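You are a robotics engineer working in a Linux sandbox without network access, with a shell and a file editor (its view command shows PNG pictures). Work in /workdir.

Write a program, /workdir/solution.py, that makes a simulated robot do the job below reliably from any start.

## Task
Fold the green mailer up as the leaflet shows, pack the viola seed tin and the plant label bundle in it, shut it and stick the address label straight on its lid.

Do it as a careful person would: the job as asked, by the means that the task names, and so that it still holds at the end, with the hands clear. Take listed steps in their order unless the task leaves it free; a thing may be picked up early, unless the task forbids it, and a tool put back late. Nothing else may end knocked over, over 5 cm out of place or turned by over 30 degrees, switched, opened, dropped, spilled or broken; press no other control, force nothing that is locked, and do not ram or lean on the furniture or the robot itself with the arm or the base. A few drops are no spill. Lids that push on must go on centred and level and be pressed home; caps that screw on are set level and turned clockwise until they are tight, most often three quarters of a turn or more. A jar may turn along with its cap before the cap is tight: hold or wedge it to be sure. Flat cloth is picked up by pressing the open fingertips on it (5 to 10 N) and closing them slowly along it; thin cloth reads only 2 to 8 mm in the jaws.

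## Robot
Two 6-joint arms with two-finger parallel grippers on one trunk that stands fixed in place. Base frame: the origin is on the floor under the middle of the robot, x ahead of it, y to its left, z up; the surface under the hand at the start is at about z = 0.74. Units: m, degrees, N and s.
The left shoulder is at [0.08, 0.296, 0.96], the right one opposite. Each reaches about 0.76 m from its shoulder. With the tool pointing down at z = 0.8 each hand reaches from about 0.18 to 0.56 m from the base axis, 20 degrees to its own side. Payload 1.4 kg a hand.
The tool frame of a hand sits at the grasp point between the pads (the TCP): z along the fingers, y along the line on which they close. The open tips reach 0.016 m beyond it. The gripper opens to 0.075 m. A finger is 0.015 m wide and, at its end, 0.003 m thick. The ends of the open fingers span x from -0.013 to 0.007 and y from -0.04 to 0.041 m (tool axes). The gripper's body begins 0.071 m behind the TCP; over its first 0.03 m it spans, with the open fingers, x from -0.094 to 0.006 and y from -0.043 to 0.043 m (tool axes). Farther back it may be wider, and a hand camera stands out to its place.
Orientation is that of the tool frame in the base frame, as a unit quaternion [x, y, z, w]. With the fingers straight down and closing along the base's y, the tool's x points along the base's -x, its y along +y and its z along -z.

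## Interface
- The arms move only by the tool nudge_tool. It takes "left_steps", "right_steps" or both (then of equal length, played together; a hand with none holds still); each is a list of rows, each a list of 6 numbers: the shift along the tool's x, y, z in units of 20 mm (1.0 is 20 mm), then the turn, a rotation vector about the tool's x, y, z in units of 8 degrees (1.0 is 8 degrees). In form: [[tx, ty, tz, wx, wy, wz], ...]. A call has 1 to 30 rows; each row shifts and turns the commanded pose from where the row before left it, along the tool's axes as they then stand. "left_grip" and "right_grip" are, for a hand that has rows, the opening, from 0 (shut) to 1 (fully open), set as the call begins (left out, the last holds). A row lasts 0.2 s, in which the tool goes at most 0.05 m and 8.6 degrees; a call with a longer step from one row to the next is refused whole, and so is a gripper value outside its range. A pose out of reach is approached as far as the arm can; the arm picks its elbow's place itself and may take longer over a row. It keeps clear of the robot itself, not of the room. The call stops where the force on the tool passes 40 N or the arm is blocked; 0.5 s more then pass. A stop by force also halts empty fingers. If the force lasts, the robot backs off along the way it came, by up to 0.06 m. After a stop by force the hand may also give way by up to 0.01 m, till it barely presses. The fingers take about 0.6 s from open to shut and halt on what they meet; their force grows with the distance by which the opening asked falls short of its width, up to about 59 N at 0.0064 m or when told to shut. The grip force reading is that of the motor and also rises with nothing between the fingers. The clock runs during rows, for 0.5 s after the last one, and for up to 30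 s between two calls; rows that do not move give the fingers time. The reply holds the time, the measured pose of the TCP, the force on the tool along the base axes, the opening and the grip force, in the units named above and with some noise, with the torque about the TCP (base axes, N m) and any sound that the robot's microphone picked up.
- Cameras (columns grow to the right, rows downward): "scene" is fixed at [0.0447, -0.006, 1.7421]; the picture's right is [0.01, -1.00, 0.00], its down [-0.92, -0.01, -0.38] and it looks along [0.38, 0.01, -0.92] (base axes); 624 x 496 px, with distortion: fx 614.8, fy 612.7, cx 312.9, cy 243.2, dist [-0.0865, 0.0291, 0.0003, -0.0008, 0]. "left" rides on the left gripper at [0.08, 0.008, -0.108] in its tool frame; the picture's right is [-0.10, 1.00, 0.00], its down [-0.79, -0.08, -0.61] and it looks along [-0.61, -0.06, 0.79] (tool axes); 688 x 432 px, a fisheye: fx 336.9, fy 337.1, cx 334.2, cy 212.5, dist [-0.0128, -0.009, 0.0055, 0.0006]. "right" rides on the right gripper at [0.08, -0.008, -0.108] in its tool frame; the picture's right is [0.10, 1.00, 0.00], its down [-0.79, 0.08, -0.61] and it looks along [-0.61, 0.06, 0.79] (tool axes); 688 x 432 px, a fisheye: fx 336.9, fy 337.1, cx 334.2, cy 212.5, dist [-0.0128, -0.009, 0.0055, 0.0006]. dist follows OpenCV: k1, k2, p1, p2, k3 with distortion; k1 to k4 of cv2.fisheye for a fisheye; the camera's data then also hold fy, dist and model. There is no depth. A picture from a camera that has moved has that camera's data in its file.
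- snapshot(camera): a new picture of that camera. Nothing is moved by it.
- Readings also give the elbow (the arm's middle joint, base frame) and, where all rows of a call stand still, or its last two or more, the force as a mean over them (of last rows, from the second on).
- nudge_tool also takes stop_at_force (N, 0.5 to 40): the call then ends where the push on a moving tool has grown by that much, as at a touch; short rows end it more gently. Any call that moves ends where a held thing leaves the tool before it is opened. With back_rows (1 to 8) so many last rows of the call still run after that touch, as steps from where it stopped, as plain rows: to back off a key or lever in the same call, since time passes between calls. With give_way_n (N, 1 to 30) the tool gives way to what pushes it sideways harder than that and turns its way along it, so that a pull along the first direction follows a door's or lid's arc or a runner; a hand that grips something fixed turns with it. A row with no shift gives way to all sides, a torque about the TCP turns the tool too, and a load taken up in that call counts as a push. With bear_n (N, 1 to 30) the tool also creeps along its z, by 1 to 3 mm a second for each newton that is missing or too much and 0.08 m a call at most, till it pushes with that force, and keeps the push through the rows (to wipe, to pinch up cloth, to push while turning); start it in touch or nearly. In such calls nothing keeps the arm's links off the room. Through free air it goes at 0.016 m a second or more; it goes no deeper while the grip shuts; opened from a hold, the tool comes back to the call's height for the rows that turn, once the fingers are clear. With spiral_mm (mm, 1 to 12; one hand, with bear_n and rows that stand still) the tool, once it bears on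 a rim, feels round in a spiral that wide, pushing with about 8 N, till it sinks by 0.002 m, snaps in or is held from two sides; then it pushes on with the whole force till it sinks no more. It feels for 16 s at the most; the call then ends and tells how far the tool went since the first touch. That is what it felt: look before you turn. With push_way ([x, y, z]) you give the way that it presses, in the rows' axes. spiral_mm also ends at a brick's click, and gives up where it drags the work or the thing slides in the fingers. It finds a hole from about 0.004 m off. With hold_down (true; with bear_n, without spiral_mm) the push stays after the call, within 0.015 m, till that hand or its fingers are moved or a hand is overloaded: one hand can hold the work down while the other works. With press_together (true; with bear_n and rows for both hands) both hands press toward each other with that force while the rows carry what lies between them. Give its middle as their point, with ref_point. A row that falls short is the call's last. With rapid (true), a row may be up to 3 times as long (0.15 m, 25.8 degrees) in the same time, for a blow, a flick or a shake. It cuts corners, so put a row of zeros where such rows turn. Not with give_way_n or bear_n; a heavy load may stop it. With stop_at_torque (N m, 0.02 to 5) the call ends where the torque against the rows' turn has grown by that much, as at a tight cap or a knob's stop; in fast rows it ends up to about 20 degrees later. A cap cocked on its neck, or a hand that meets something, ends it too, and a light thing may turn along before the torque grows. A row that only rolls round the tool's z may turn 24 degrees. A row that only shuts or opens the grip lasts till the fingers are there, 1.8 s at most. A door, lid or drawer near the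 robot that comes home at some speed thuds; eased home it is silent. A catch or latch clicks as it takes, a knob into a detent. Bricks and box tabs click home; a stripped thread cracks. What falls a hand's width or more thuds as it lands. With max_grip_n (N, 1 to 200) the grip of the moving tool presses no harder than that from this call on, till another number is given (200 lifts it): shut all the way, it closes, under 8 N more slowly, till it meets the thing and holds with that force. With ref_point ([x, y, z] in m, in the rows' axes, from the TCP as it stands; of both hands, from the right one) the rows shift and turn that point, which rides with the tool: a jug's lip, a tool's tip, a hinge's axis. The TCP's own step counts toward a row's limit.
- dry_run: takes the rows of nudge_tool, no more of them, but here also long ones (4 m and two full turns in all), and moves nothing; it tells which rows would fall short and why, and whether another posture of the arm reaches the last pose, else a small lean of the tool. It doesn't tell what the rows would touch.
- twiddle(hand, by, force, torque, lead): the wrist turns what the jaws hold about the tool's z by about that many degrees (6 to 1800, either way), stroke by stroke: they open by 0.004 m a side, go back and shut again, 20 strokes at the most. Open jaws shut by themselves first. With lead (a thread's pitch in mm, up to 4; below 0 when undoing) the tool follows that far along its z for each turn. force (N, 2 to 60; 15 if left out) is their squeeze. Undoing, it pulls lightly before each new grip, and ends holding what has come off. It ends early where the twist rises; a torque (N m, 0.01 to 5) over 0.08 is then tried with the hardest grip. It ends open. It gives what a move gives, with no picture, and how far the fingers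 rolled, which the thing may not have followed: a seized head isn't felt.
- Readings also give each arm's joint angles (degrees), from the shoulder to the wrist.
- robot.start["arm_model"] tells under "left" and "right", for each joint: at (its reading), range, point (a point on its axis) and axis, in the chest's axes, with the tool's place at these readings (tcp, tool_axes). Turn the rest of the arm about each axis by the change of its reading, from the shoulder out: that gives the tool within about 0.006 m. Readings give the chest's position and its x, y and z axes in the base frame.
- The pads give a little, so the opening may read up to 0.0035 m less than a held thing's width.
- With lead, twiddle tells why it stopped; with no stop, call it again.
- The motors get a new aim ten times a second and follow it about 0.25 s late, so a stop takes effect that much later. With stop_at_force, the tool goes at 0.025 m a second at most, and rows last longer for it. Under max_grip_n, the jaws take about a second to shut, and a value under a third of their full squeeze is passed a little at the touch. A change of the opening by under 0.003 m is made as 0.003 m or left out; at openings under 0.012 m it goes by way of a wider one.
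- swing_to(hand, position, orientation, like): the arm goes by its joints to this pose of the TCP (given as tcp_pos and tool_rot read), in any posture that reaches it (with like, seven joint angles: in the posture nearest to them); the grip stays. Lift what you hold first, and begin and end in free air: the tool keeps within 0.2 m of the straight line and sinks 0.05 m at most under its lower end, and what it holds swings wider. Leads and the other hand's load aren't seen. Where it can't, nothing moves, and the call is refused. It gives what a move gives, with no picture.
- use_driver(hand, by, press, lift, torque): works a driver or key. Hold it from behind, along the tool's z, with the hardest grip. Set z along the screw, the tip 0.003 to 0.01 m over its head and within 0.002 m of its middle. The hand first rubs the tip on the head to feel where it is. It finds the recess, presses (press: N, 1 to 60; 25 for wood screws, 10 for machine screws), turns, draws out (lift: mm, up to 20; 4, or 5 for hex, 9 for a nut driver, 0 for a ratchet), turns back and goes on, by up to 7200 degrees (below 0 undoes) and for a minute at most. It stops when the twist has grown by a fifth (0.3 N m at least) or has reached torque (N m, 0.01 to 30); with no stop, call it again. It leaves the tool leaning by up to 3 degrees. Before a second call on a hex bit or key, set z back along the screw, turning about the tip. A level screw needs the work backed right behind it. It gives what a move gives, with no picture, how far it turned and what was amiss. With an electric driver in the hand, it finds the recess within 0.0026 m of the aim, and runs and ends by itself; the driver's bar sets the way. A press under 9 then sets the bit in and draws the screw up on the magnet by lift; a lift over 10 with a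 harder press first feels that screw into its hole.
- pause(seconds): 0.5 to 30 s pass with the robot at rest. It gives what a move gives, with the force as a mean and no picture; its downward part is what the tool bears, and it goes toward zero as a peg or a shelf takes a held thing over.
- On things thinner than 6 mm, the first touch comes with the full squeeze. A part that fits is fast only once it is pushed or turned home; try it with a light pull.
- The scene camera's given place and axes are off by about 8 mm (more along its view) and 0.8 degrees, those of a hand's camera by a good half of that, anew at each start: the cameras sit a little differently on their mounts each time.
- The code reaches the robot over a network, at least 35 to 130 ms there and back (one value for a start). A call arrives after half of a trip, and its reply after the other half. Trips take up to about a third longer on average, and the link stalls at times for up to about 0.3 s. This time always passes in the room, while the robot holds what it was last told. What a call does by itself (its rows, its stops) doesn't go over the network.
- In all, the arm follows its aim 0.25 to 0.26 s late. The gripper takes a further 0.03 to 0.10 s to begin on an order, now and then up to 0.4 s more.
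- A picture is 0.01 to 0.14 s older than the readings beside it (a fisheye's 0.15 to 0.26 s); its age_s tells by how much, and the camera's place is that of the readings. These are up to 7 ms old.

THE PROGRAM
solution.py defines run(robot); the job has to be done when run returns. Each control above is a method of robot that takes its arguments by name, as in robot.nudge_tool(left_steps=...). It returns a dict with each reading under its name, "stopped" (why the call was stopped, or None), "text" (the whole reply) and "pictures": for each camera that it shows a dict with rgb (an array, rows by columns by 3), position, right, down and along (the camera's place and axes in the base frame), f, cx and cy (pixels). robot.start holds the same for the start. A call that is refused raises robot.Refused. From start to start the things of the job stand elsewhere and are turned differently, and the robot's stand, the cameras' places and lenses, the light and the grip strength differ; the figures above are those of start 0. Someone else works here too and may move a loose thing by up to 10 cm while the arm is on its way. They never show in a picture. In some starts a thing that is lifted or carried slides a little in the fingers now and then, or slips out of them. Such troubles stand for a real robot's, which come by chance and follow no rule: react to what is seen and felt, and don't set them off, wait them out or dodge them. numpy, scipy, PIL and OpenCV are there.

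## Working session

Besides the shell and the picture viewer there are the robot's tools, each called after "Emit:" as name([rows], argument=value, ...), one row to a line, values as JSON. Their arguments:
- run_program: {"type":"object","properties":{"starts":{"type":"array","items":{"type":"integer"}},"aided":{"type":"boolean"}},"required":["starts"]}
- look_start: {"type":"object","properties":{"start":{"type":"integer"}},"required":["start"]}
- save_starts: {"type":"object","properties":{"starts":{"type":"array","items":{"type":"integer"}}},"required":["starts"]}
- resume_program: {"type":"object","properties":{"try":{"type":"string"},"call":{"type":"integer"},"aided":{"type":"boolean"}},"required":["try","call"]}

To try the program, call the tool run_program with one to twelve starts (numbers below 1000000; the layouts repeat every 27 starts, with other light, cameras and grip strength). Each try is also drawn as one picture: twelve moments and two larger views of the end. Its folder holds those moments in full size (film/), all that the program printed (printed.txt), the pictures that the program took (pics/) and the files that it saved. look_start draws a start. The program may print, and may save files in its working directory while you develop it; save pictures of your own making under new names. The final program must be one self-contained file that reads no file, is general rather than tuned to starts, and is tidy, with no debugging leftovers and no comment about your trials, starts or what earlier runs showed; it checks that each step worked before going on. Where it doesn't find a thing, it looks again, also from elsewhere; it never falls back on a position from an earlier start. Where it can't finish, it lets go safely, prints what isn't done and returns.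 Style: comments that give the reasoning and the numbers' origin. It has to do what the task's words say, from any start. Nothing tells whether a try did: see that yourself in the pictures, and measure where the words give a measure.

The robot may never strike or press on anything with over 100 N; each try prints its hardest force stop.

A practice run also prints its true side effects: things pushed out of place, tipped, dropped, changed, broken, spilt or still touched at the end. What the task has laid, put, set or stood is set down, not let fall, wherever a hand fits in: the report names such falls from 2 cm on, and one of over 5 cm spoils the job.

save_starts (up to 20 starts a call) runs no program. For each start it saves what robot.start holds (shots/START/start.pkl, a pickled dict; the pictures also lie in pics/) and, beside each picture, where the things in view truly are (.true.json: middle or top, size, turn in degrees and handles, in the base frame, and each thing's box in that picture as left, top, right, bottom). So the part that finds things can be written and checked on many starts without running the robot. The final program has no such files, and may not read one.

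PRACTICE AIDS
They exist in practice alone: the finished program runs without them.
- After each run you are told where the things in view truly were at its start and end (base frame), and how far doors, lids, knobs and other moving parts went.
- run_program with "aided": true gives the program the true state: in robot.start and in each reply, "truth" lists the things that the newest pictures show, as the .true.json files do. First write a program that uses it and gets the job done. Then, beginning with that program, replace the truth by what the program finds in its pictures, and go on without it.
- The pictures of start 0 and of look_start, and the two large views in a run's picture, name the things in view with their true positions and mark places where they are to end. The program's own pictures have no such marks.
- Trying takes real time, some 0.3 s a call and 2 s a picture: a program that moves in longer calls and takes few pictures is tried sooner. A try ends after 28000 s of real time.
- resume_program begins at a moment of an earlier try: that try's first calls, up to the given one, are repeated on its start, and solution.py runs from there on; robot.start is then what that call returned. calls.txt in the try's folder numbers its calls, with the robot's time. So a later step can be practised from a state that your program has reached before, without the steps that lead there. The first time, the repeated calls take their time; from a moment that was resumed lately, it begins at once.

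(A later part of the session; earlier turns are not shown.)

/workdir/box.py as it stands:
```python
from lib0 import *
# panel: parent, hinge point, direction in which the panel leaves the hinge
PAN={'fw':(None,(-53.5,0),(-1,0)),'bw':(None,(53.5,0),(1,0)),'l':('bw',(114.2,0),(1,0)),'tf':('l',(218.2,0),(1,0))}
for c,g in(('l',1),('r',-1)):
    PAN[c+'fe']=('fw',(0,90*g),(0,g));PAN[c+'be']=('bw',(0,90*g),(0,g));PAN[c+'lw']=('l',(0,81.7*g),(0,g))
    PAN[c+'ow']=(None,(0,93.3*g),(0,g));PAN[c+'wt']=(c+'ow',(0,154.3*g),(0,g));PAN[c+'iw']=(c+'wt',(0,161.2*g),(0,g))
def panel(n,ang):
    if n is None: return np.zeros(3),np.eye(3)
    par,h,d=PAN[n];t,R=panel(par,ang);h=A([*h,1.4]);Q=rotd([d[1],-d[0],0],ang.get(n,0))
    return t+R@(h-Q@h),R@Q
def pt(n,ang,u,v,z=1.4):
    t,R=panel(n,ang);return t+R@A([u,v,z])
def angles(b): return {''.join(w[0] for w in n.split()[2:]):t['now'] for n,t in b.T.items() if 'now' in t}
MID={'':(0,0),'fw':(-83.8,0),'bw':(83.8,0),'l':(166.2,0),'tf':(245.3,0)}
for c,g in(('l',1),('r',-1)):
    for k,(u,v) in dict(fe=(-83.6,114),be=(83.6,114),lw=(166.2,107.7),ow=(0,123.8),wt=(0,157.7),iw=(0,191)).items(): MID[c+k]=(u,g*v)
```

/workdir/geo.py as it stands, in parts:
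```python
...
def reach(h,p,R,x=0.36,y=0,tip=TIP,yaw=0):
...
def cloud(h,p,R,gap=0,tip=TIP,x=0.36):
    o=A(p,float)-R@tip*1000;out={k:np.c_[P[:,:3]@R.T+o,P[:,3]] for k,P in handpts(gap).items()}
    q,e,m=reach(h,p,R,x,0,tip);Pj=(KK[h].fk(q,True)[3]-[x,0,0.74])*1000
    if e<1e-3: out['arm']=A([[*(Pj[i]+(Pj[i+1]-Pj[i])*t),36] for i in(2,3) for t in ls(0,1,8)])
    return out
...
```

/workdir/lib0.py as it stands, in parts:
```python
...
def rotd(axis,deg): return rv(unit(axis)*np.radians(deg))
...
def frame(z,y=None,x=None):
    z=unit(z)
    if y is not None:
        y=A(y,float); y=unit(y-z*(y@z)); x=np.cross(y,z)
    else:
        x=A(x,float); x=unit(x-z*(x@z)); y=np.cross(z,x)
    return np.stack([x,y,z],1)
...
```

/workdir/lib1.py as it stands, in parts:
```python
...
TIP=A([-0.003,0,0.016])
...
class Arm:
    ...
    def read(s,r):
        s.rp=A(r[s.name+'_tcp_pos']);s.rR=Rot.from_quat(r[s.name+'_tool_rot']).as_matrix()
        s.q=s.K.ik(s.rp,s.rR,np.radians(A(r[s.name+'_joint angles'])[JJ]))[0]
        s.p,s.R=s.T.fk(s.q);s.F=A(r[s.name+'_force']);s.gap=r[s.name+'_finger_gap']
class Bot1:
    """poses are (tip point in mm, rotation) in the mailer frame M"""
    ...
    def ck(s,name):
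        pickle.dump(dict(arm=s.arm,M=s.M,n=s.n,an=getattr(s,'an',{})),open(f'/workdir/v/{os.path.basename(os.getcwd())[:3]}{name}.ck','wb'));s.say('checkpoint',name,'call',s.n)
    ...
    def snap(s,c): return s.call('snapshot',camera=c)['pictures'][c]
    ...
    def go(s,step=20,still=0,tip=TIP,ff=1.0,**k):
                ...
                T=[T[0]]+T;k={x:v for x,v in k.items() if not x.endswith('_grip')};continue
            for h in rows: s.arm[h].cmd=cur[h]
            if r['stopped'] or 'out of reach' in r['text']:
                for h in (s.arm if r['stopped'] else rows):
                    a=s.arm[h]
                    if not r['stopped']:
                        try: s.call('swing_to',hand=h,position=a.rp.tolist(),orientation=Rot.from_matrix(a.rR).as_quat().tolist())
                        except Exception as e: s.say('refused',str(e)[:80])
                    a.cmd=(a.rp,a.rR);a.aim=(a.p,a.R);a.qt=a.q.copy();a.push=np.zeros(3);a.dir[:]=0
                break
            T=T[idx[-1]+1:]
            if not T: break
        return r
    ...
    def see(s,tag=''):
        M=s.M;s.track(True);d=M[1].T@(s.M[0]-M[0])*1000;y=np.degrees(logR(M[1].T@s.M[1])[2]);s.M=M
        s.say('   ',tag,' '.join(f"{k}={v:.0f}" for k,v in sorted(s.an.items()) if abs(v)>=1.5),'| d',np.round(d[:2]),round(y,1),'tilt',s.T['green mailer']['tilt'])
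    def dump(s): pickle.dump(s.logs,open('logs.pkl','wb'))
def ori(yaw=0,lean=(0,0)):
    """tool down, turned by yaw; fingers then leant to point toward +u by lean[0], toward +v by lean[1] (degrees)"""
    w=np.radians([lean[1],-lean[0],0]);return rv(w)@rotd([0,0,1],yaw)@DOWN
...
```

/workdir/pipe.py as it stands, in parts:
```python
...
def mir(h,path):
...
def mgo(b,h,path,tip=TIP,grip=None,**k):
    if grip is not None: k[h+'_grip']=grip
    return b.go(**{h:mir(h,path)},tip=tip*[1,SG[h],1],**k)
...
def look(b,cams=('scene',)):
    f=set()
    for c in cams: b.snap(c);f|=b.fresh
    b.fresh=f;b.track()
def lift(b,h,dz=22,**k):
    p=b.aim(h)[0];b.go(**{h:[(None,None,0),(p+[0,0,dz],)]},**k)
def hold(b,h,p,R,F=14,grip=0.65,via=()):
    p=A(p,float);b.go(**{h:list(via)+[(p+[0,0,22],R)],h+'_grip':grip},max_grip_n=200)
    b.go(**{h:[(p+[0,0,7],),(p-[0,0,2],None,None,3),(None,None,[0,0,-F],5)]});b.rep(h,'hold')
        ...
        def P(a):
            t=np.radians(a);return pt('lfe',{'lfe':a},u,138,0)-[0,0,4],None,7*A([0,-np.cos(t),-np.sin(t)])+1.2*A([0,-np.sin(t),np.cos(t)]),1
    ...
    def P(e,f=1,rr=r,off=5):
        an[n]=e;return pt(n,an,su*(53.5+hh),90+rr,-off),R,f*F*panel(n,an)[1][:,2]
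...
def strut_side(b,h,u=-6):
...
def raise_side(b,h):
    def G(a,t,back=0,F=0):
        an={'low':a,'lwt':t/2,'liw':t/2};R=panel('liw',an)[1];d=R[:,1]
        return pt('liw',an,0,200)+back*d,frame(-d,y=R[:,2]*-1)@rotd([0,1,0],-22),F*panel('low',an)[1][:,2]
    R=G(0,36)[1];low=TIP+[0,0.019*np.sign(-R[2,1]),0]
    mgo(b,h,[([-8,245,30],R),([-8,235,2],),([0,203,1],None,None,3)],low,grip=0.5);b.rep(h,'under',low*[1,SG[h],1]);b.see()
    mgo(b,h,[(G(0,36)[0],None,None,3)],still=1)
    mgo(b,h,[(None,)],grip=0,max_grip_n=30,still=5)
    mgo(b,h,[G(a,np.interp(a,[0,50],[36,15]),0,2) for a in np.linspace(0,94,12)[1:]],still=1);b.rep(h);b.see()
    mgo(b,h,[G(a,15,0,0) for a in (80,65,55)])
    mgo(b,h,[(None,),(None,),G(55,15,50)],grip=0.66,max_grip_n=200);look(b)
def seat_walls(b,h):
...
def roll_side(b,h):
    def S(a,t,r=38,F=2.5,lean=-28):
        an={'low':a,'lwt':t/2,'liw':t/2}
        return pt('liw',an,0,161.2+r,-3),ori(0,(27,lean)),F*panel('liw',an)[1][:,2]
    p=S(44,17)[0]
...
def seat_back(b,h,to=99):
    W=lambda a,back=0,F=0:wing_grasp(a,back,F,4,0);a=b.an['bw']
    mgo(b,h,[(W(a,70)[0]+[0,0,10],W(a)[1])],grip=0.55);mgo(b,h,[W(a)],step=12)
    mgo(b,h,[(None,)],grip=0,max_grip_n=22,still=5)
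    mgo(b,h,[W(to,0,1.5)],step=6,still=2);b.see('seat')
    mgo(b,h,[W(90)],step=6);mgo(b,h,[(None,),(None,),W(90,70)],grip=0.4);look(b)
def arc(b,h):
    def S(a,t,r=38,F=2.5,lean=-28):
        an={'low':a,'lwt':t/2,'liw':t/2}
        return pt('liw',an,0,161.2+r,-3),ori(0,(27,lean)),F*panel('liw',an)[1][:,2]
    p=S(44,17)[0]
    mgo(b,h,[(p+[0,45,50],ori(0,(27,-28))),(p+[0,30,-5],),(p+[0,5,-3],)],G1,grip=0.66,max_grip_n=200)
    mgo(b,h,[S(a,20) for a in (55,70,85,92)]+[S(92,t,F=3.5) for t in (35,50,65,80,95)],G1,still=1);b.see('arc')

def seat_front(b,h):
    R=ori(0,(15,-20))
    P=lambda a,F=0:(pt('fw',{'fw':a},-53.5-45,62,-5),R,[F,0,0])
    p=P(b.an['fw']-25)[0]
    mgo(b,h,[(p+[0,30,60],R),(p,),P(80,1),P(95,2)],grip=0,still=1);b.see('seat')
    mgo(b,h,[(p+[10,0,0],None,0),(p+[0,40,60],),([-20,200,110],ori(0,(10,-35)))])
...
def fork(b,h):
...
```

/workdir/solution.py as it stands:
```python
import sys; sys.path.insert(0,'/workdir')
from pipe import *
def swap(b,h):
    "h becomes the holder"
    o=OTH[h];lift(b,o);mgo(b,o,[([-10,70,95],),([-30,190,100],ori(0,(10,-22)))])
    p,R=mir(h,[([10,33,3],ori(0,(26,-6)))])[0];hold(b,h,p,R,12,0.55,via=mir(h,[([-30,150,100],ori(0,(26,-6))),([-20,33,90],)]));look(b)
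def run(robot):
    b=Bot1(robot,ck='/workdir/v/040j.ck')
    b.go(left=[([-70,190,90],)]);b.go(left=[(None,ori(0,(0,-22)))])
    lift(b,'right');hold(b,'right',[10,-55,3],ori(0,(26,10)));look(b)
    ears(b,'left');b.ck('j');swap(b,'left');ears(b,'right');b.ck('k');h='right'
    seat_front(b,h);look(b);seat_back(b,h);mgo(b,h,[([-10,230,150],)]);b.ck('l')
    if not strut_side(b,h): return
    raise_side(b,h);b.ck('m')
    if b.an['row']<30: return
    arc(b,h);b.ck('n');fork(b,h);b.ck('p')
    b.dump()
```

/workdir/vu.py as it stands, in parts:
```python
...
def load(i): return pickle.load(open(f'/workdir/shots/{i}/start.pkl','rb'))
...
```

View /workdir/start0/pics/000_scene.png

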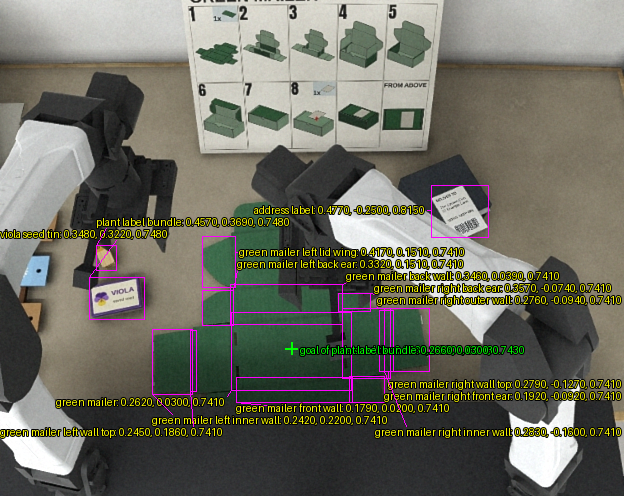

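```bash
cd /workdir; cat runs/050_start18/log.txt; cat geo.py; cat show.py dev.py last.sh; cat fit0.py; cat cal3.py
```

```text
93 hold R p [  6.6 -57.4   2.9] err [-3.4 -2.4  1.9] rot [-0.5  0.3  0.6] F [-4.3 -1.1 28.1] gap 0.0486
   track [396.6   9.1   2. ] res 2.8 bw=75 fw=87 l=5 lbe~-12 lfe=-10 llw~-2 rbe=-12 rfe=-13
96 fe L p [-37.8  59.6  26.2] err [-4.7 -3.4 -1.2] rot [-0.5  0.6 -0.3] F [ 3.4  0.3 -1. ] gap 0.0
     bw=75 fw=72 l=5 lbe=-12 lfe=154 llw=-2 rbe=-12 rfe=-13 | d [ 0. -0.] 0.2 tilt 0
   track [396.9   8.5   2.2] res 3.1 bw=75 fw=72 l~5 lbe=-12 lfe=93 llw=-2 rbe=-12 rfe=-13
101 be L p [55.6 58.5 33.1] err [8.6 0.4 4.1] rot [ 0.  -1.4  0.8] F [-2.4  1.5  0.1] gap 0.0
     bw=64 fw=72 l=5 lbe=155 lfe=93 llw=-2 rbe=-11 rfe=-13 | d [0. 0.] -0.1 tilt 0
   track [397.9   8.8   2. ] res 2.8 bw=66 fw=72 l~4 lbe=93 lfe=93 llw=-2 rbe=-11 rfe=-13
checkpoint j call 104
108 hold L p [ 8.3 32.   1.1] err [-1.7 -1.   0.1] rot [ 0.3  0.1 -0.7] F [-3.1  1.  22.9] gap 0.0415
   track [398.    8.9   2.1] res 1.2 bw=66 fw=72 l=5 lbe=93 lfe=93 llw~-2 rbe~-11 rfe=-13
111 fe R p [-45.9 -61.6  30. ] err [-5.   1.3 -2. ] rot [-0.2  0.5  0. ] F [ 2.9 -0.6 -0.3] gap 0.0
     bw=66 fw=69 l=5 lbe=93 lfe=93 llw=-2 rbe=-11 rfe=164 | d [ 0. -0.] -0.1 tilt 0
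   track [398.3   8.8   2. ] res 0.9 bw=66 fw=70 l=5 lbe=93 lfe=93 llw~-2 rbe~-11 rfe=100
116 be R p [ 56.4 -61.3  29.2] err [ 4.9 -3.3 -0.5] rot [-0.3 -0.6 -0.7] F [-2.  -1.2  0.4] gap 0.0
     bw=64 fw=70 l=5 lbe=93 lfe=93 llw=-2 rbe=161 rfe=100 | d [-0.  0.] 0.2 tilt 0
   track [398.5   9.    2.3] res 2.8 bw=66 fw=70 l~5 lbe=93 lfe=93 llw~-2 rbe=97 rfe=99
checkpoint k call 119
    seat bw=67 fw=93 l=4 lbe=93 lfe=93 llw=-2 rbe=97 rfe=99 | d [ 1. -0.] 0.2 tilt 0
   track [399.4   8.7   2.5] res 1.5 bw=67 fw=88 l=4 lbe=93 lfe=93 llw~-2 rbe=97 rfe=99
    seat bw=76 fw=88 l=23 lbe=93 lfe=93 llw=-2 rbe=97 rfe=99 rlw=-11 | d [-10.  -4.] -6.6 tilt 0
   track [391.3   5.   -3.2] res 3.1 bw=82 fw=88 l=8 lbe=93 lfe=93 llw=-2 rbe=97 rfe=99
checkpoint l call 130
133 edge R p [ -11.3 -216.1   -1.7] err [-5.3  2.9  0.9] rot [ 0.6  0.8 -0.4] F [-3.1 -7.7  5.1] gap 0.0751
    strut bw=82 fw=88 l=8 lbe=93 lfe=93 llw=-2 rbe=97 rfe=99 riw=6 rwt=14 | d [0. 1.] 0.1 tilt 0
   track [391.8   5.6  -3.2] res 3.4 bw=82 fw=88 l=8 lbe=93 lfe=93 llw~-2 rbe~97 rfe=99 riw=6 rwt=14
  ! 137 stopped in row 11 (right hand): the force on the tool passed its limit at 40 N (the readings are from after the stop); the commanded pose is now the measured one
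137 under R p [  -8.9 -231.8    2. ] err [0. 0. 0.] rot [0. 0. 0.] F [0.5 0.5 0.1] gap 0.0381
     bw=82 fw=88 l=8 lbe=93 lfe=93 llw=-2 rbe=97 rfe=99 riw=6 rwt=14 | d [ 1. -1.] -0.4 tilt 0
  ! 140 right hand out of reach, approached as far as the arm can: row 14 (row 14: the arm would meet the other arm; short by 0.005 m and 2.0 degrees)
141  R p [ -0.  -95.7 106.2] err [0. 0. 0.] rot [0. 0. 0.] F [ 0.3 -0.7 -0.2] gap 0.0024
     bw=82 fw=88 l=8 lbe=92 lfe=93 llw=-2 rbe=97 rfe=99 riw=7 row=75 rwt=17 | d [2. 7.] 0.1 tilt 0
   track [394.2  13.2  -3.1] res 2.8 bw=82 fw=88 l=8 lbe=92 lfe=93 llw~-2 rbe=97 rfe=99 riw=7 row~37 rwt=15
checkpoint m call 144
    arc bw=81 fw=87 l=7 lbe=92 lfe=93 llw=-2 rbe=97 rfe=84 riw=10 row=48 rwt=19 | d [10. 81.] -6.8 tilt 0
checkpoint n call 146
36 [  -3. -161.   43.] [50.6, 19.9, 9.6, 81.0, 86.9] 0.036 0.1
  ! 148 right hand out of reach, approached as far as the arm can: row 2 (row 2: the arm would meet the other arm; short by 0.022 m and 3.0 degrees)
24 [  -2. -135.   43.] [63.4, 20.3, 9.4, 81.0, 86.1] 0.0241 0.1
  ! 150 right hand out of reach, approached as far as the arm can: row 1 (row 1: the arm would meet the other arm; short by 0.018 m and 5.0 degrees)
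24 down [  -2. -136.   43.] [62.9, 20.4, 9.7, 81.0, 86.1] 0.0241 0.0
  ! 152 right hand out of reach, approached as far as the arm can: row 1 (row 1: the arm would meet the other arm; short by 0.02 m and 5.0 degrees)
24 down [  -2. -137.   43.] [62.6, 20.7, 9.9, 81.0, 86.1] 0.0241 0.2
  ! 154 right hand out of reach, approached as far as the arm can: row 1 (row 1: the arm would meet the other arm; short by 0.018 m and 6.0 degrees)
shut [  -2. -137.   43.] [56.2, 21.1, 10.3, 81.0, 86.1] 0.0 0.0
  ! 156 right hand out of reach, approached as far as the arm can: row 1 (row 1: the arm would meet the other arm; short by 0.019 m and 2.0 degrees)
down [  -2. -137.   43.] [56.2, 21.3, 10.4, 81.0, 86.1] 0.0 0.1
  ! 158 right hand out of reach, approached as far as the arm can: row 1 (row 1: the arm would meet the other arm; short by 0.019 m and 0.0 degrees)
open [  -1. -138.   43.] [62.3, 22.2, 10.1, 80.9, 86.0] 0.0258 0.1
  ! 160 right hand out of reach, approached as far as the arm can: row 2 (row 2: the arm would meet the other arm; short by 0.018 m and 0.0 degrees)
refused it found no way there; nothing moved
out [  -4. -134.   49.] [65.5, 20.8, 9.9, 80.9, 85.9] 0.0258 0.1
checkpoint p call 160
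from lib1 import *
from box import *
POLY={None:[(-53.5,-93.3),(53.5,-93.3),(53.5,93.3),(-53.5,93.3)],'fw':[(-113.5,-90),(-53.5,-90),(-53.5,90),(-113.5,90)],'bw':[(53.5,-90),(114.2,-90),(114.2,90),(53.5,90)],
 'l':[(114.2,-81.7),(218.2,-81.7),(218.2,81.7),(114.2,81.7)],'tf':[(218.2,-77),(254,-77),(267,-72),(272.4,-58),(272.4,58),(267,72),(254,77),(218.2,77)]}
for c,g in(('l',1),('r',-1)):
    H=dict(fe=[(-56,90),(-111.5,90),(-110,114),(-95.5,138),(-56,138)],be=[(56,90),(111.5,90),(110,114),(95.5,138),(56,138)],lw=[(117,81.7),(210.5,81.7),(192.5,133.7),(160,133.7),(141.5,120.5),(125,103.5),(117.5,90)],
      ow=[(-54.7,93.3),(54.7,93.3),(54.7,154.3),(-54.7,154.3)],wt=[(-50.3,154.3),(50.3,154.3),(50.3,161.2),(-50.3,161.2)],iw=[(-50.3,161.2),(50.3,161.2),(47.5,219),(-47.5,219)])
    for k,P in H.items(): POLY[c+k]=[(u,g*v) for u,v in P]
def grid(xs,ys,zs): return np.stack(np.meshgrid(xs,ys,zs,indexing='ij'),-1).reshape(-1,3)
ls=np.linspace
def handpts(gap):
    F=[]
    for d in ls(0,87,13):
        for sg in(1,-1):
            for x in ls(5,-10-65*d/87,2+int(d/10)):
                for t in(0,3+(min(22,43-gap/2+8)-3)*d/87): F.append([x,sg*(gap/2+t),16-d,0])
    F=A(F);out={'tip':F[F[:,2]>0],'finger':F[F[:,2]<=0]}
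    out['body']=np.c_[grid(ls(-94,6,9),ls(-45,45,9),[-71,-86,-101,-115]),np.zeros(324)]
    out['wrist']=A([[-44,0,z,32] for z in(-130,-150,-170,-190)],float)
    out['cam']=A([[88,0,-118,25]]+[[x,0,-120,7] for x in(10,25,40,55)],float)
    return out
def pdist(P,poly):
    poly=A(poly,float);a=poly;d=np.roll(poly,-1,0)-a
    t=np.clip(((P[:,None,:2]-a)*d).sum(2)/(d*d).sum(1),0,1);e=np.linalg.norm(P[:,None,:2]-a-t[...,None]*d,axis=2).min(1)
    c=d[:,0]*(P[:,None,1]-a[:,1])-d[:,1]*(P[:,None,0]-a[:,0]);e[(c>=0).all(1)|(c<=0).all(1)]=0
    return np.hypot(e,P[:,2]-1.4)-1.4
S18=pickle.load(open('/workdir/shots/18/start.pkl','rb'));KK={h:Kin(S18['arm_model'][h]) for h in('left','right')}
def reach(h,p,R,x=0.36,y=0,tip=TIP,yaw=0):
    K=KK[h];Z=rotd([0,0,1],yaw);R=Z@R;P=A([x,y,0.74])+Z@A(p)/1000-R@tip
    w=P-0.17*R[:,2]-0.044*R[:,0];az=np.arctan2(w[1]-K.pt[0][1],w[0]-0.06);best=None
    for j7 in(0,1.3,-1.3):
        q,e=K.ik(P,R,A([-az,0.6,1.7,0.3,1.57,j7]),it=40)
        if best is None or e<best[1]-1e-4: best=(q,e)
        if e<1e-4: break
    q,e=best;lo=K.lim[:,0].copy();lo[2]=np.radians(22)
    return q,e,np.degrees(np.minimum(q-lo,K.lim[:,1]-q)).min() if e<1e-3 else -e*1000
def cloud(h,p,R,gap=0,tip=TIP,x=0.36):
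    o=A(p,float)-R@tip*1000;out={k:np.c_[P[:,:3]@R.T+o,P[:,3]] for k,P in handpts(gap).items()}
    q,e,m=reach(h,p,R,x,0,tip);Pj=(KK[h].fk(q,True)[3]-[x,0,0.74])*1000
    if e<1e-3: out['arm']=A([[*(Pj[i]+(Pj[i+1]-Pj[i])*t),36] for i in(2,3) for t in ls(0,1,8)])
    return out
def clear(C,ang,skip=(),lim=8,table=True):
    res=[]
    for n,poly in POLY.items():
        t,R=panel(n,ang)
        if abs(R[2,2])>0.999 and abs(t[2])<0.5: continue
        for k,P in C.items():
            if (k,n) in skip or n in skip: continue
            d=(pdist((P[:,:3]-t)@R,poly)-P[:,3]).min()
            if d<lim: res.append((round(float(d)),k,n))
    if table:
        for k,P in C.items():
            d=(P[:,2]-P[:,3]).min()-3
            if k not in('tip','finger') and d<lim: res.append((round(float(d)),k,'table'))
    return sorted(res)
def between(C,D):
    a=np.vstack(list(C.values()));b=np.vstack(list(D.values()))
    from scipy.spatial.distance import cdist
    return (cdist(a[:,:3],b[:,:3])-a[:,3,None]-b[None,:,3]).min()
def body(C,x=0.36):
    P=np.vstack([v for k,v in C.items()]);X=P[:,0]+x*1000;Z=P[:,2]+740
    return (np.hypot(np.maximum(X-110,0),np.maximum(Z-915,0))-P[:,3]).min()
def report(tag,h,p,R,ang,gap=0,tip=TIP,other=None,skip=(),xs=(0.31,0.37,0.44)):
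    C=cloud(h,p,R,gap,tip)
    print(tag,'IK',[round(reach(h,p,R,x,0,tip)[2]) for x in xs],'body',round(body(cloud(h,p,R,gap,tip,xs[0]),xs[0])),'' if other is None else f'other {between(C,other):.0f}',' '.join(f'{k}/{n}:{d}' for d,k,n in clear(C,ang,skip)))
    return C
def tilted(az,tilt,roll=0):
    """wrist lies toward azimuth az (0 = +u, 90 = +v, 180 = robot), tilt from vertical; roll 0 = camera underneath"""
    return rotd([0,0,1],az-180)@rotd([0,1,0],-tilt)@DOWN@rotd([0,0,1],-roll)
from dev import *
import subprocess
run=subprocess.check_output('sh last.sh',shell=True,text=True).strip().split('/')[-1]
cam=sys.argv[1] if len(sys.argv)>1 else 'scene';sel=slice(*[int(x) if x else None for x in sys.argv[2].split(':')]) if len(sys.argv)>2 else slice(None)
P=[p for p in pics(run) if cam=='all' or p[1]==cam or (cam=='hand' and p[1]!='scene')][sel];ims=[]
for n,c,k,r in P:
    im=k['rgb'][90:400,110:460] if c=='scene' else cv2.resize(k['rgb'],None,fx=0.72,fy=0.72,interpolation=cv2.INTER_AREA)
    im=(255*(im/255.)**0.7).astype(np.uint8);cv2.putText(im,f'{n}',(2,14),0,0.5,(255,0,0));ims.append(im)
save(tile(ims,min(len(ims),4 if cam=='scene' else 3)))
import sys; sys.path.insert(0,'/workdir')
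from lib0 import *
def pics(run):
    L=pickle.load(open(f'/workdir/runs/{run}/logs.pkl','rb')); out=[]
    for i,l in enumerate(L):
        if l[0]=='snapshot':
            c=l[1]['camera']; out.append((i+1,c,l[2]['pictures'][c],l[4]))
    return out
def rect(cam,T,ur=(-0.14,0.30),vr=(-0.25,0.25),res=0.0004,z=0.003):
    u=np.arange(ur[1],ur[0],-res);v=np.arange(vr[1],vr[0],-res)
    U,V=np.meshgrid(u,v,indexing='ij');P=np.stack([U.ravel(),V.ravel(),np.full(U.size,z)],1)@T[1].T+T[0]
    px=project(cam,P).astype(np.float32).reshape(*U.shape,2)
    return cv2.remap(cam['rgb'],px[...,0],px[...,1],cv2.INTER_CUBIC)
def save(im,f='/workdir/v/a.png'): cv2.imwrite(f,im[...,::-1])
def tile(ims,cols):
    h=max(i.shape[0] for i in ims);w=max(i.shape[1] for i in ims)
    ims=[np.pad(i,((0,h-i.shape[0]),(0,w-i.shape[1]),(0,0))) for i in ims]
    while len(ims)%cols: ims.append(np.zeros((h,w,3),np.uint8))
    return np.vstack([np.hstack(ims[i:i+cols]) for i in range(0,len(ims),cols)])
ls -d /workdir/runs/* | sort | tail -${1:-1} | head -1
from dev import *
from scipy.ndimage import map_coordinates, gaussian_filter
HALF=A([(272.4,0),(272.4,58),(267,72),(254,77.2),(218,77.2),(218,83),(210.5,83),(192.5,133.7),(160,133.7),(141.5,120.5),(125,103.5),(117.5,90),(111.5,90),(110,114),(95.5,138),(56,138),(54.7,138),(54.7,154),(50.3,154),(50.3,161),(47.5,219),(-47.5,219),(-50.3,161),(-50.3,154),(-54.7,154),(-54.7,138),(-56,138),(-95.5,138),(-110,114),(-111.5,90),(-113.5,90),(-113.5,12)])/1000
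def samples(half,step=0.004):
    P=[];N=[]
    for sg in (1,-1):
        for a,b in zip(half[:-1],half[1:]):
            d=b-a;L=np.linalg.norm(d)
            if L<0.008: continue
            n=A([d[1],-d[0]])/L
            for t in np.arange(0.003,L-0.002,step):
                p=a+d*t/L;P.append([p[0],sg*p[1],0.0025]);N.append([n[0],sg*n[1],0])
    return A(P),A(N)
def green(rgb):
    f=gaussian_filter(rgb.astype(np.float32),(0.6,0.6,0))
    return (f[...,1]-f[...,0])/(f[...,1]+f[...,0]+8)
def moved(cam,x,c0):
    R=rv(x[3:]);c=dict(cam)
    c['position']=c0+R@(cam['position']-c0)+x[:3]
    for k in('right','down','along'): c[k]=R@cam[k]
    return c
def fit(cam,T,half=HALF,radii=(40,30,20,12,8,5,3,3)):
    G=green(cam['rgb']);V=cam['rgb'].astype(np.float32).mean(2)
    P,N=samples(half);P=P@T[1].T+T[0];N=N@T[1].T
    c0=cam['position'].copy();x=np.zeros(6)
    for it,rad in enumerate(radii):
        c=moved(cam,x,c0);px=project(c,P);n=project(c,P+0.001*N)-px
        t=project(c,P+0.001*np.cross([0,0,1],N))-px;t/=np.linalg.norm(t,axis=1)[:,None]
        n=n-t*(n*t).sum(1)[:,None];n/=np.linalg.norm(n,axis=1)[:,None]
        s=np.arange(-rad-4,rad+4.1,0.5);q=px[:,None]+n[:,None]*s[None,:,None]
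        g=map_coordinates(G,[q[...,1],q[...,0]],order=1,cval=np.nan);v=map_coordinates(V,[q[...,1],q[...,0]],order=1,cval=0)
        d=g[:,:-4]-g[:,4:];d=np.nan_to_num(d)[:,6:-6];ss=s[8:-8]
        k=np.argmax(d*(1-0.3*np.abs(ss)/rad),1);i=np.arange(len(k))
        ok=(d[i,k]>0.08)&(v[i,k+16]>v[i,k]*1.15)&(g[i,k+16]<-0.03)
        km=np.clip(k,2,d.shape[1]-3);w=np.stack([d[i,km+j] for j in range(-2,3)],1).clip(1e-6)**2
        off=ss[km]+(w@np.arange(-2,3))/w.sum(1)*0.5
        J=np.stack([((project(moved(cam,x+1e-5*e,c0),P)-px)*n).sum(1)/1e-5 for e in np.eye(6)],1)
        dx=np.zeros(6);pr=np.diag(1/A([.02,.02,.02,.08,.08,.08])**2)*(1+rad**2/4)
        for _ in range(8):
            r=off-J@dx;W=ok/(1+(r/(rad/5+0.2))**2)
            dx=np.linalg.solve(J.T@(J*W[:,None])+pr,J.T@(W*off)-pr@x)
        x+=dx
    return moved(cam,x,c0),x,ok.sum(),np.median(np.abs(r[ok]))
if __name__=='__main__':
    Pc=pics('004_start0');T=(A([0.262,0.030,0.740]),rotd([0,0,1],6.3));acc=[]
    for n,h,cam,r in Pc:
        c,x,k,e=fit(cam,T)
        if h!='scene':
            p=A(r[h+'_tcp_pos']);dp=x[:3]+(rv(x[3:])-np.eye(3))@(p-cam['position'])
            print(n,h,k,round(e,2),'cam',np.round(x[:3]*1000,1),'rot',np.round(np.degrees(x[3:]),1),'tcp',np.round(dp*1000,1),np.round(r[h+'_joint angles']))
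        im=rect(c,T,ur=(-0.125,0.285),vr=(-0.235,0.235),res=0.0003).astype(np.float32)
        im[im.sum(2)<20]=np.nan
        g=green(np.nan_to_num(im));bad=(np.abs(g+0.0)<0.035)&(np.nan_to_num(im).mean(2)<90);bad=cv2.morphologyEx(bad.astype(np.uint8),cv2.MORPH_OPEN,np.ones((15,15)))>0
        im[bad]=np.nan;acc.append(im[:,:im.shape[1]//2]);acc.append(im[:,::-1][:,:im.shape[1]//2])
    m=np.nan_to_num(np.nanmedian(acc,0));m=(m*1.5).clip(0,255).astype(np.uint8).copy()
    for u in range(-120,290,20):
        y=int((285-u)/0.3);cv2.line(m,(0,y),(12,y),(255,0,0));cv2.putText(m,str(u),(14,y+4),0,0.4,(0,0,0))
    for v in range(0,240,20):
        x=int((235-v)/0.3);cv2.line(m,(x,0),(x,12),(255,0,0));cv2.putText(m,str(v),(x-10,24),0,0.4,(0,0,0))
    for p in HALF*1000: cv2.circle(m,(int((235-p[1])/0.3),int((285-p[0])/0.3)),2,(255,0,0),-1)
    save(m)
from dev import *
from scipy.optimize import least_squares
out=pickle.load(open('v/cal18.pkl','rb'));s=pickle.load(open('shots/18/start.pkl','rb'))
np.set_printoptions(suppress=True,linewidth=160,precision=2)
C={}
for h in('right','left'):
    K=Kin(s['arm_model'][h]);D=[o for o in out if o[0]==h]
    Q=[K.ik(o[2],o[3],np.radians(o[1]))[0] for o in D]
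    def res(x):
        r=[]
        for o,q in zip(D,Q):
            p,R=K.fk(q+x[:6])
            Rb=rv(x[15:18]);p=Rb@(p-K.pt[0])+K.pt[0]+x[12:15];R=Rb@R
            p=p+R@x[6:9];R=R@rv(x[9:12])
            r.append(np.r_[(p-o[2]-o[5])*1000,np.degrees(logR(R@(rv(o[6])@o[3]).T))*3])
        return np.r_[np.ravel(r),x/A([.05]*6+[.004]*3+[.01]*3+[.005]*3+[.02]*3)*0.8]
    x=least_squares(res,np.zeros(18)).x;C[h]=x;print(h,np.degrees(x[:6]),x[6:9]*1000,np.degrees(x[9:12]),x[12:15]*1000,np.degrees(x[15:]))
pickle.dump(C,open('v/C18.pkl','wb'))
# where would the fingertips' camera-side corners be seen?
P=pics('005_start18');ims=[]
for n,h,cam,r in (P[0],P[40],P[-1]):
    p=A(r[h+'_tcp_pos']);R=Rot.from_quat(r[h+'_tool_rot']).as_matrix();x=C[h];g=r[h+'_finger_gap']/2
    pts=A([[xx,sg*(g+t),0.016] for xx in(0.005,-0.010) for sg in(1,-1) for t in(0,0.003)])
    pts=(pts-x[6:9])@rv(x[9:12])
    im=cv2.resize((cam['rgb'][150:230,220:460].astype(float)*2).clip(0,255).astype(np.uint8),None,fx=4,fy=4,interpolation=cv2.INTER_CUBIC)
    for k,u in enumerate(project(cam,p+pts@R.T)): cv2.circle(im,(int((u[0]-220+.5)*4),int((u[1]-150+.5)*4)),2,(255,0,0) if k<4 else (255,255,0),-1)
    ims.append(im)
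save(tile(ims,1))
```

```bash
cd /workdir; python - <<'E'
s=open('lib1.py').read()
s=s.replace("""                    a.cmd=(a.rp,a.rR);a.aim=(a.p,a.R);a.qt=a.q.copy();a.push=np.zeros(3);a.dir[:]=0
                break""","""                    a.cmd=(a.rp,a.rR);a.aim=(a.p,a.R);a.qt=a.q.copy();a.push=np.zeros(3);a.dir[:]=0
                if 'stop_at_force' not in k and getattr(s,'strict',1): s.snap('scene');s.see('abort');s.dump();raise SystemExit
                break""")
open('lib1.py','w').write(s)
s=open('pipe.py').read()
s=s.replace("([-8,235,2],),([0,203,1],None,None,3)]","([-8,238,10],),([-8,235,2],None,None,3),([0,203,1],None,None,3)]")
s=s.replace("G(a,np.interp(a,[0,50],[36,15]),0,2) for a in np.linspace(0,94,12)[1:]","G(a,np.interp(a,[0,50,88],[36,15,6]),0,2) for a in np.linspace(0,88,12)[1:]")
s=s.replace("G(a,15,0,0) for a in (80,65,55)","G(a,12,0,0) for a in (75,62,52)").replace("G(55,15,50)","G(52,12,50)")
s=s.replace("ori(0,(27,","ori(0,(31,")
s+='''
def swap(b,h):
    "h becomes the holder"
    o=OTH[h];lift(b,o);mgo(b,o,[([-10,70,95],),([-30,190,100],ori(0,(10,-22)))])
    p,R=mir(h,[([8,33,3],ori(0,(34,-6)))])[0];hold(b,h,p,R,12,0.55,via=mir(h,[([-30,150,100],ori(0,(34,-6))),([-20,33,90],)]));look(b)
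'''
open('pipe.py','w').write(s)
E
cat > exp/e40.py <<'E'
import sys; sys.path.insert(0,'/workdir')
from pipe import *
def run(robot):
    b=Bot1(robot,ck='/workdir/v/050k.ck');h='right'
    lift(b,'left');hold(b,'left',[8,33,3],ori(0,(34,-6)),12,0.55)
    seat_front(b,h);look(b);seat_back(b,h);mgo(b,h,[([-10,230,150],)]);b.ck('l')
    if not strut_side(b,h): return
    raise_side(b,h);b.ck('m')
    if b.an['row']<30: return
    arc(b,h);b.ck('n');fork(b,h);b.ck('p');look(b)
    b.dump()
E
cp exp/e40.py solution.py
```

```text
(no output)
```

Emit:
resume_program(try="050_start18", call=119, aided=true)

```text
start 18: the program ran to its end; ended at 375 s after 22 calls; force stops 1, the hardest at 40 N; side effects: none; picture: runs/051_start18/film.png
truly, at the start (base frame, m): green mailer middle [0.361, 0.026, 0.741], turned -80.0 degrees; viola seed tin middle [0.336, 0.333, 0.748], turned -84.0 degrees; green mailer inside top [0.365, 0.027, 0.743], turned -80.0 degrees; plant label bundle middle [0.573, 0.271, 0.748], turned 88.0 degrees; address label middle [0.583, -0.3, 0.815], turned -84.0 degrees; green mailer left inner wall middle [0.327, 0.214, 0.741], turned to 0.0 degrees (shut 90.0, open 0.0); green mailer left wall top middle [0.333, 0.182, 0.741], turned to 0.0 degrees (shut 90.0, open 0.0); green mailer left outer wall middle [0.339, 0.148, 0.741], turned to -0.0 degrees (shut 90.0, open 0.0); green mailer left front ear middle [0.259, 0.123, 0.741], turned to -0.0 degrees (shut 90.0, open 0.0); green mailer left back ear middle [0.422, 0.152, 0.741], turned to 0.0 degrees (shut 90.0, open 0.0); green mailer right front ear middle [0.3, -0.1, 0.741], turned to -0.0 degrees (shut 90.0, open 0.0); green mailer front wall middle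 [0.278, 0.011, 0.741], turned to 0.0 degrees (shut 90.0, open 0.0); green mailer right outer wall middle [0.383, -0.096, 0.741], turned to -0.0 degrees (shut 90.0, open 0.0); green mailer right wall top middle [0.389, -0.129, 0.741], turned to 0.0 degrees (shut 90.0, open 0.0); green mailer right inner wall middle [0.395, -0.162, 0.741], turned to 0.0 degrees (shut 90.0, open 0.0); green mailer left lid wing middle [0.506, 0.158, 0.741], turned to 0.0 degrees (shut 90.0, open 0.0)
truly, at the end (base frame, m): green mailer middle [0.398, 0.006, 0.741], turned -91.0 degrees; viola seed tin middle [0.336, 0.333, 0.748], turned -84.0 degrees; green mailer inside top [0.402, 0.006, 0.743], turned -91.0 degrees; plant label bundle middle [0.573, 0.271, 0.748], turned 88.0 degrees; address label middle [0.583, -0.3, 0.815], turned -84.0 degrees; green mailer right inner wall middle [0.396, -0.182, 0.755], turned to 6.6 degrees (shut 90.0, open 0.0); green mailer left front ear middle [0.368, 0.096, 0.772], turned to 91.6 degrees (shut 90.0, open 0.0); green mailer front wall middle [0.343, 0.007, 0.772], turned to 87.6 degrees (shut 90.0, open 0.0); green mailer left back ear middle [0.431, 0.095, 0.772], turned to 92.6 degrees (shut 90.0, open 0.0); green mailer back wall middle [0.453, 0.006, 0.772], turned to 86.4 degrees (shut 90.0, open 0.0); green mailer right wall top middle [0.396, -0.151, 0.743], turned to 16.2 degrees (shut 90.0, open 0.0); green mailer left outer wall middle [0.4, 0.13, 0.742], turned to 0.5 degrees (shut 90.0, open 0.0); green mailer right outer wall middle [0.397, -0.118, 0.742], turned to 0.0 degrees (shut 90.0, open 0.0); green mailer lid middle [0.454, 0.006, 0.854], turned to 5.6 degrees (shut 90.0, open 0.0); green mailer right front ear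 middle [0.366, -0.079, 0.772], turned to 99.3 degrees (shut 90.0, open 0.0); green mailer left wall top middle [0.4, 0.164, 0.742], turned to -0.1 degrees (shut 90.0, open 0.0)
truly, parts that move: green mailer left inner wall turns from 90 (shut) to 0 (open) degrees: 0 at the start, 0 to 0.1 on the way, 0.1 at the end; green mailer left wall top turns from 90 (shut) to 0 (open) degrees: 0 at the start, -0.1 to 0 on the way, -0.1 at the end; green mailer left outer wall turns from 90 (shut) to 0 (open) degrees: -0 at the start, -0 to 0.8 on the way, 0.5 at the end; green mailer left front ear turns from 90 (shut) to 0 (open) degrees: -0 at the start, -10 to 156 on the way, 91.6 at the end; green mailer left back ear turns from 90 (shut) to 0 (open) degrees: 0 at the start, -17.5 to 154.7 on the way, 92.6 at the end; green mailer right front ear turns from 90 (shut) to 0 (open) degrees: -0 at the start, -18.1 to 165.8 on the way, 99.3 at the end; green mailer front wall turns from 90 (shut) to 0 (open) degrees: 0 at the start, 0 to 92.6 on the way, 87.6 at the end; green mailer right outer wall turns from 90 (shut) to 0 (open) degrees: -0 at the start, -0 to 0.6 on the way, 0 at the end
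```

```bash
cd /workdir; cat $(sh last.sh)/log.txt
```

```text
122 hold L p [ 6.3 32.5  1.7] err [-1.7 -0.5  0.7] rot [ 0.6 -0.4 -0.3] F [-3.   0.7 21. ] gap 0.0415
    seat bw=67 fw=93 l=4 lbe=93 lfe=92 llw=-2 rbe=97 rfe=99 | d [ 1. -0.] 0.4 tilt 0
   track [400.    8.7   2.7] res 1.5 bw=67 fw=88 l=4 lbe=93 lfe=92 llw~-2 rbe=97 rfe=99
    seat bw=91 fw=88 l=11 lbe=93 lfe=92 llw=-2 rbe=97 rfe=99 rlw=-11 | d [-4. -1.] -3.0 tilt 0
   track [396.3   6.6  -0.3] res 3.4 bw=87 fw=88 l=6 lbe=93 lfe=92 llw=-2 rbe=97 rfe=99
checkpoint l call 133
136 edge R p [ -11.  -216.7   -1.5] err [-5.   2.3  0.9] rot [ 0.5  0.9 -0.4] F [-2.9 -9.5  6.6] gap 0.0751
    strut bw=87 fw=88 l=6 lbe=93 lfe=92 llw=-2 rbe=97 rfe=99 riw=7 rwt=16 | d [0. 1.] 0.1 tilt 0
   track [396.7   7.2  -0.3] res 2.8 bw=87 fw=88 l=6 lbe=93 lfe=92 llw~-2 rbe=97 rfe=99 riw=7 row~3 rwt~9
  ! 140 stopped in row 15 (right hand): the force on the tool passed its limit at 40 N (the readings are from after the stop); the commanded pose is now the measured one
    abort bw=86 fw=88 l=6 lbe=93 lfe=92 llw=-2 rbe=97 rfe=99 riw=7 rwt=16 | d [ 1. -1.] -0.4 tilt 0
```

```bash
cd /workdir; cat > g11.py <<'E'
from geo import *
from pipe import mir
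L=pickle.load(open('runs/051_start18/logs.pkl','rb'))
for l in L[-3:-1]:
    r=l[2];print(l[0],len(l[1].get('right_steps',[])),r.get('right_joint angles'),r.get('right_tcp_pos'),r.get('right_force'),r['text'][:300] if r['stopped'] else '')
def G(a,t,back=0,F=0,ro=-22):
    an={'low':a,'lwt':t/2,'liw':t/2};R=panel('liw',an)[1];d=R[:,1]
    return pt('liw',an,0,200)+back*d,frame(-d,y=R[:,2]*-1)@rotd([0,1,0],ro)
for t,ro in((36,-22),(42,-22),(42,-10),(42,0),(48,-15)):
  R=G(0,t,ro=ro)[1];low=TIP+[0,0.019*np.sign(-R[2,1]),0];print(t,ro,R[:,0],R[:,2])
  for p in([-8,235,2],[0,203,1]):
    C=cloud('left',p,R,38,low,0.396);print({k:round((P[:,2]-P[:,3]).min()) for k,P in C.items()})
    q,e,m=reach('left',p,R,0.396,0,low);J=KK['left'].fk(q,True)[2];print(np.degrees(q),m,np.linalg.svd(J*A([1,1,1,.2,.2,.2])[:,None])[1])
E
python g11.py; python show.py scene -1:
```

```text
snapshot 0 None None None 
nudge_tool 15 [-12.4, 36.9, 0.0, 135.3, -14.7, 35.0, 16.1] [0.3771, -0.2228, 0.7729] [-0.7, 0.0, 0.0] clock: 374.8
left_tcp_pos: [0.3979, 0.0401, 0.7622]
left_tool_rot: [-0.024, 0.947, -0.036, 0.317]
left_force: [0.1, -0.5, 1.1]
left_wrist_torque: [-0.02, -0.02, -0.03]
left_finger_gap: 0.0415
left_grip_force: 0.0
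left_joint angles: [42.3, 34.3, 0.0, 119.6, -5.1, 111.4, 39.1]
left_elbow: [0.1848, 0.1
36 -22 [-0.93 -0.3  -0.22] [ 0.37 -0.75 -0.54]
{'tip': -2, 'finger': 6, 'body': 26, 'wrist': 74, 'cam': 45, 'arm': 102}
[-13.78  38.22 132.34  -9.31  35.13   7.33] 33.13488986089319 [0.64 0.4  0.26 0.17 0.13 0.05]
{'tip': -3, 'finger': 5, 'body': 25, 'wrist': 73, 'cam': 44, 'arm': 106}
[ -7.64  38.65 134.08 -19.2   37.5   16.91] 35.503434679642986 [0.65 0.42 0.26 0.17 0.13 0.06]
42 -22 [-0.93 -0.28 -0.25] [ 0.37 -0.69 -0.62]
{'tip': -2, 'finger': 8, 'body': 34, 'wrist': 85, 'cam': 51, 'arm': 117}
[-11.27  34.74 133.9   -9.19  41.49   7.96] 39.494760472657646 [0.66 0.41 0.26 0.17 0.13 0.06]
{'tip': -3, 'finger': 7, 'body': 33, 'wrist': 84, 'cam': 50, 'arm': 120}
[ -5.11  35.3  134.83 -16.8   43.97  16.29] 40.17031595057268 [0.67 0.43 0.25 0.17 0.13 0.06]
42 -10 [-0.98 -0.13 -0.12] [ 0.17 -0.73 -0.66]
{'tip': -1, 'finger': 10, 'body': 39, 'wrist': 85, 'cam': 69, 'arm': 107}
[-10.27  40.6  117.85  18.06  41.31  -4.22] 39.31088869981734 [0.64 0.4  0.28 0.17 0.15 0.06]
{'tip': -2, 'finger': 9, 'body': 38, 'wrist': 84, 'cam': 68, 'arm': 111}
[ -4.81  40.43 118.98  10.98  41.94   3.94] 39.93585487694485 [0.65 0.42 0.28 0.17 0.15 0.06]
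42 0 [-1.  0.  0.] [ 0.   -0.74 -0.67]
{'tip': 0, 'finger': 11, 'body': 41, 'wrist': 82, 'cam': 81, 'arm': 95}
[ -8.9   47.89 103.46  38.4   42.76 -13.17] 40.756806899374965 [0.61 0.4  0.3  0.19 0.15 0.06]
{'tip': -1, 'finger': 10, 'body': 40, 'wrist': 81, 'cam': 80, 'arm': 98}
[ -3.91  47.54 104.26  32.54  42.14  -5.84] 40.144080738656186 [0.63 0.41 0.29 0.18 0.16 0.06]
48 -15 [-0.97 -0.17 -0.19] [ 0.26 -0.65 -0.72]
{'tip': -2, 'finger': 11, 'body': 45, 'wrist': 95, 'cam': 68, 'arm': 126}
[ -8.14  34.66 126.22   6.21  47.43   2.7 ] 45.427187848856214 [0.66 0.41 0.26 0.17 0.14 0.07]
{'tip': -3, 'finger': 10, 'body': 44, 'wrist': 94, 'cam': 67, 'arm': 129}
[ -2.41  35.05 126.53   0.56  48.95  10.11] 46.95045231911331 [0.67 0.43 0.26 0.17 0.14 0.07]
```

View /workdir/runs/051_start18/film.png

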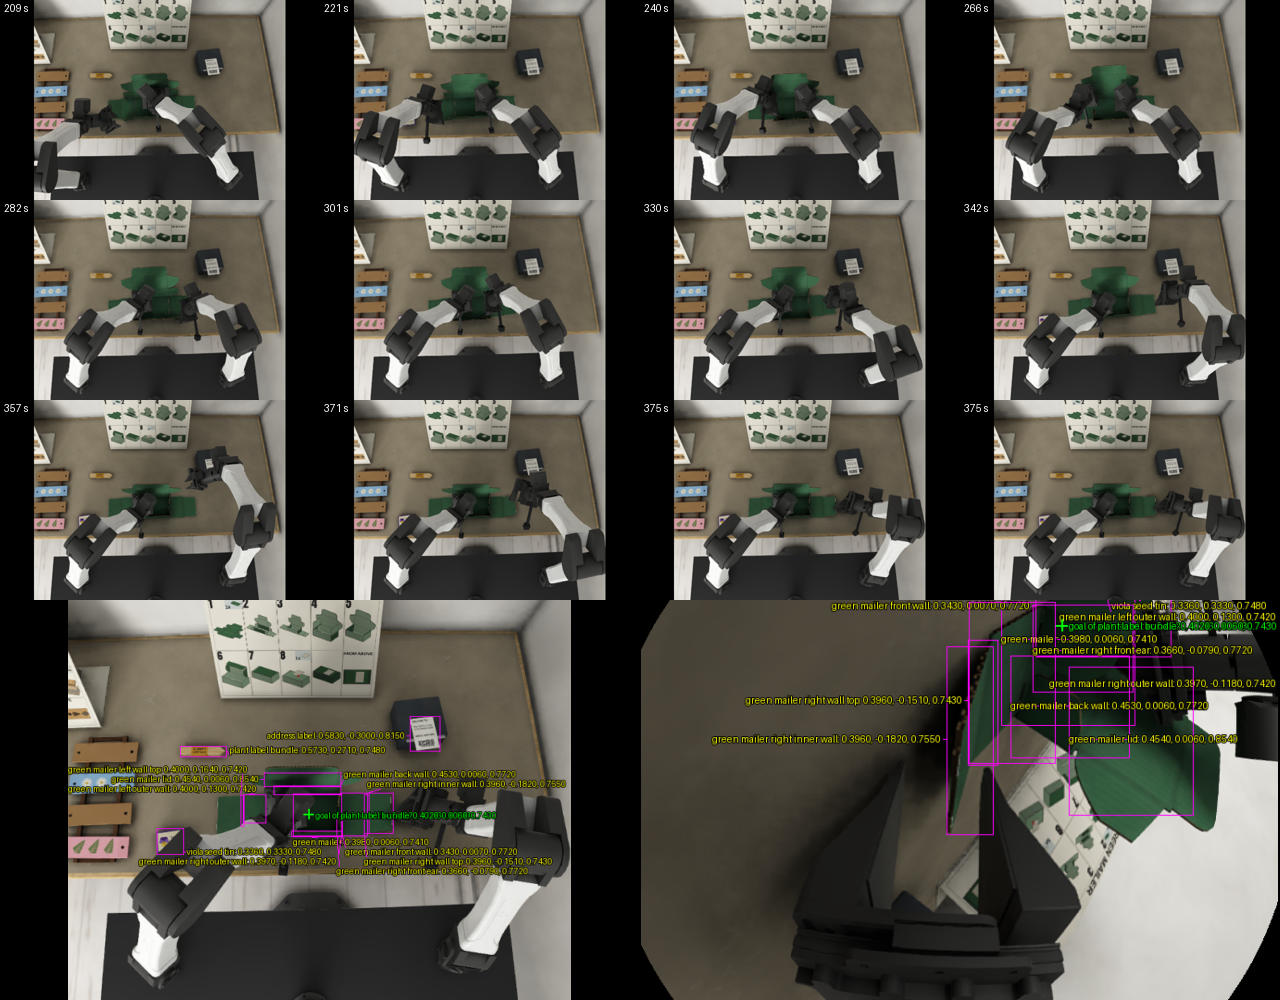

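```bash
cd /workdir; sed -i 's/(\[-8,238,10\],),(\[-8,235,2\],None,None,3),(\[0,203,1\],None,None,3)\]/([-8,235,8],),([0,203,8],None,None,3)]/' pipe.py
cat > exp/e41.py <<'E'
import sys; sys.path.insert(0,'/workdir')
from pipe import *
def run(robot):
    b=Bot1(robot,ck='/workdir/v/051l.ck');h='right'
    if not strut_side(b,h): return
    raise_side(b,h);b.ck('m')
    if b.an['row']<30: return
    arc(b,h);b.ck('n');fork(b,h);b.ck('p');look(b)
    b.dump()
E
cp exp/e41.py solution.py
```

```text
(no output)
```

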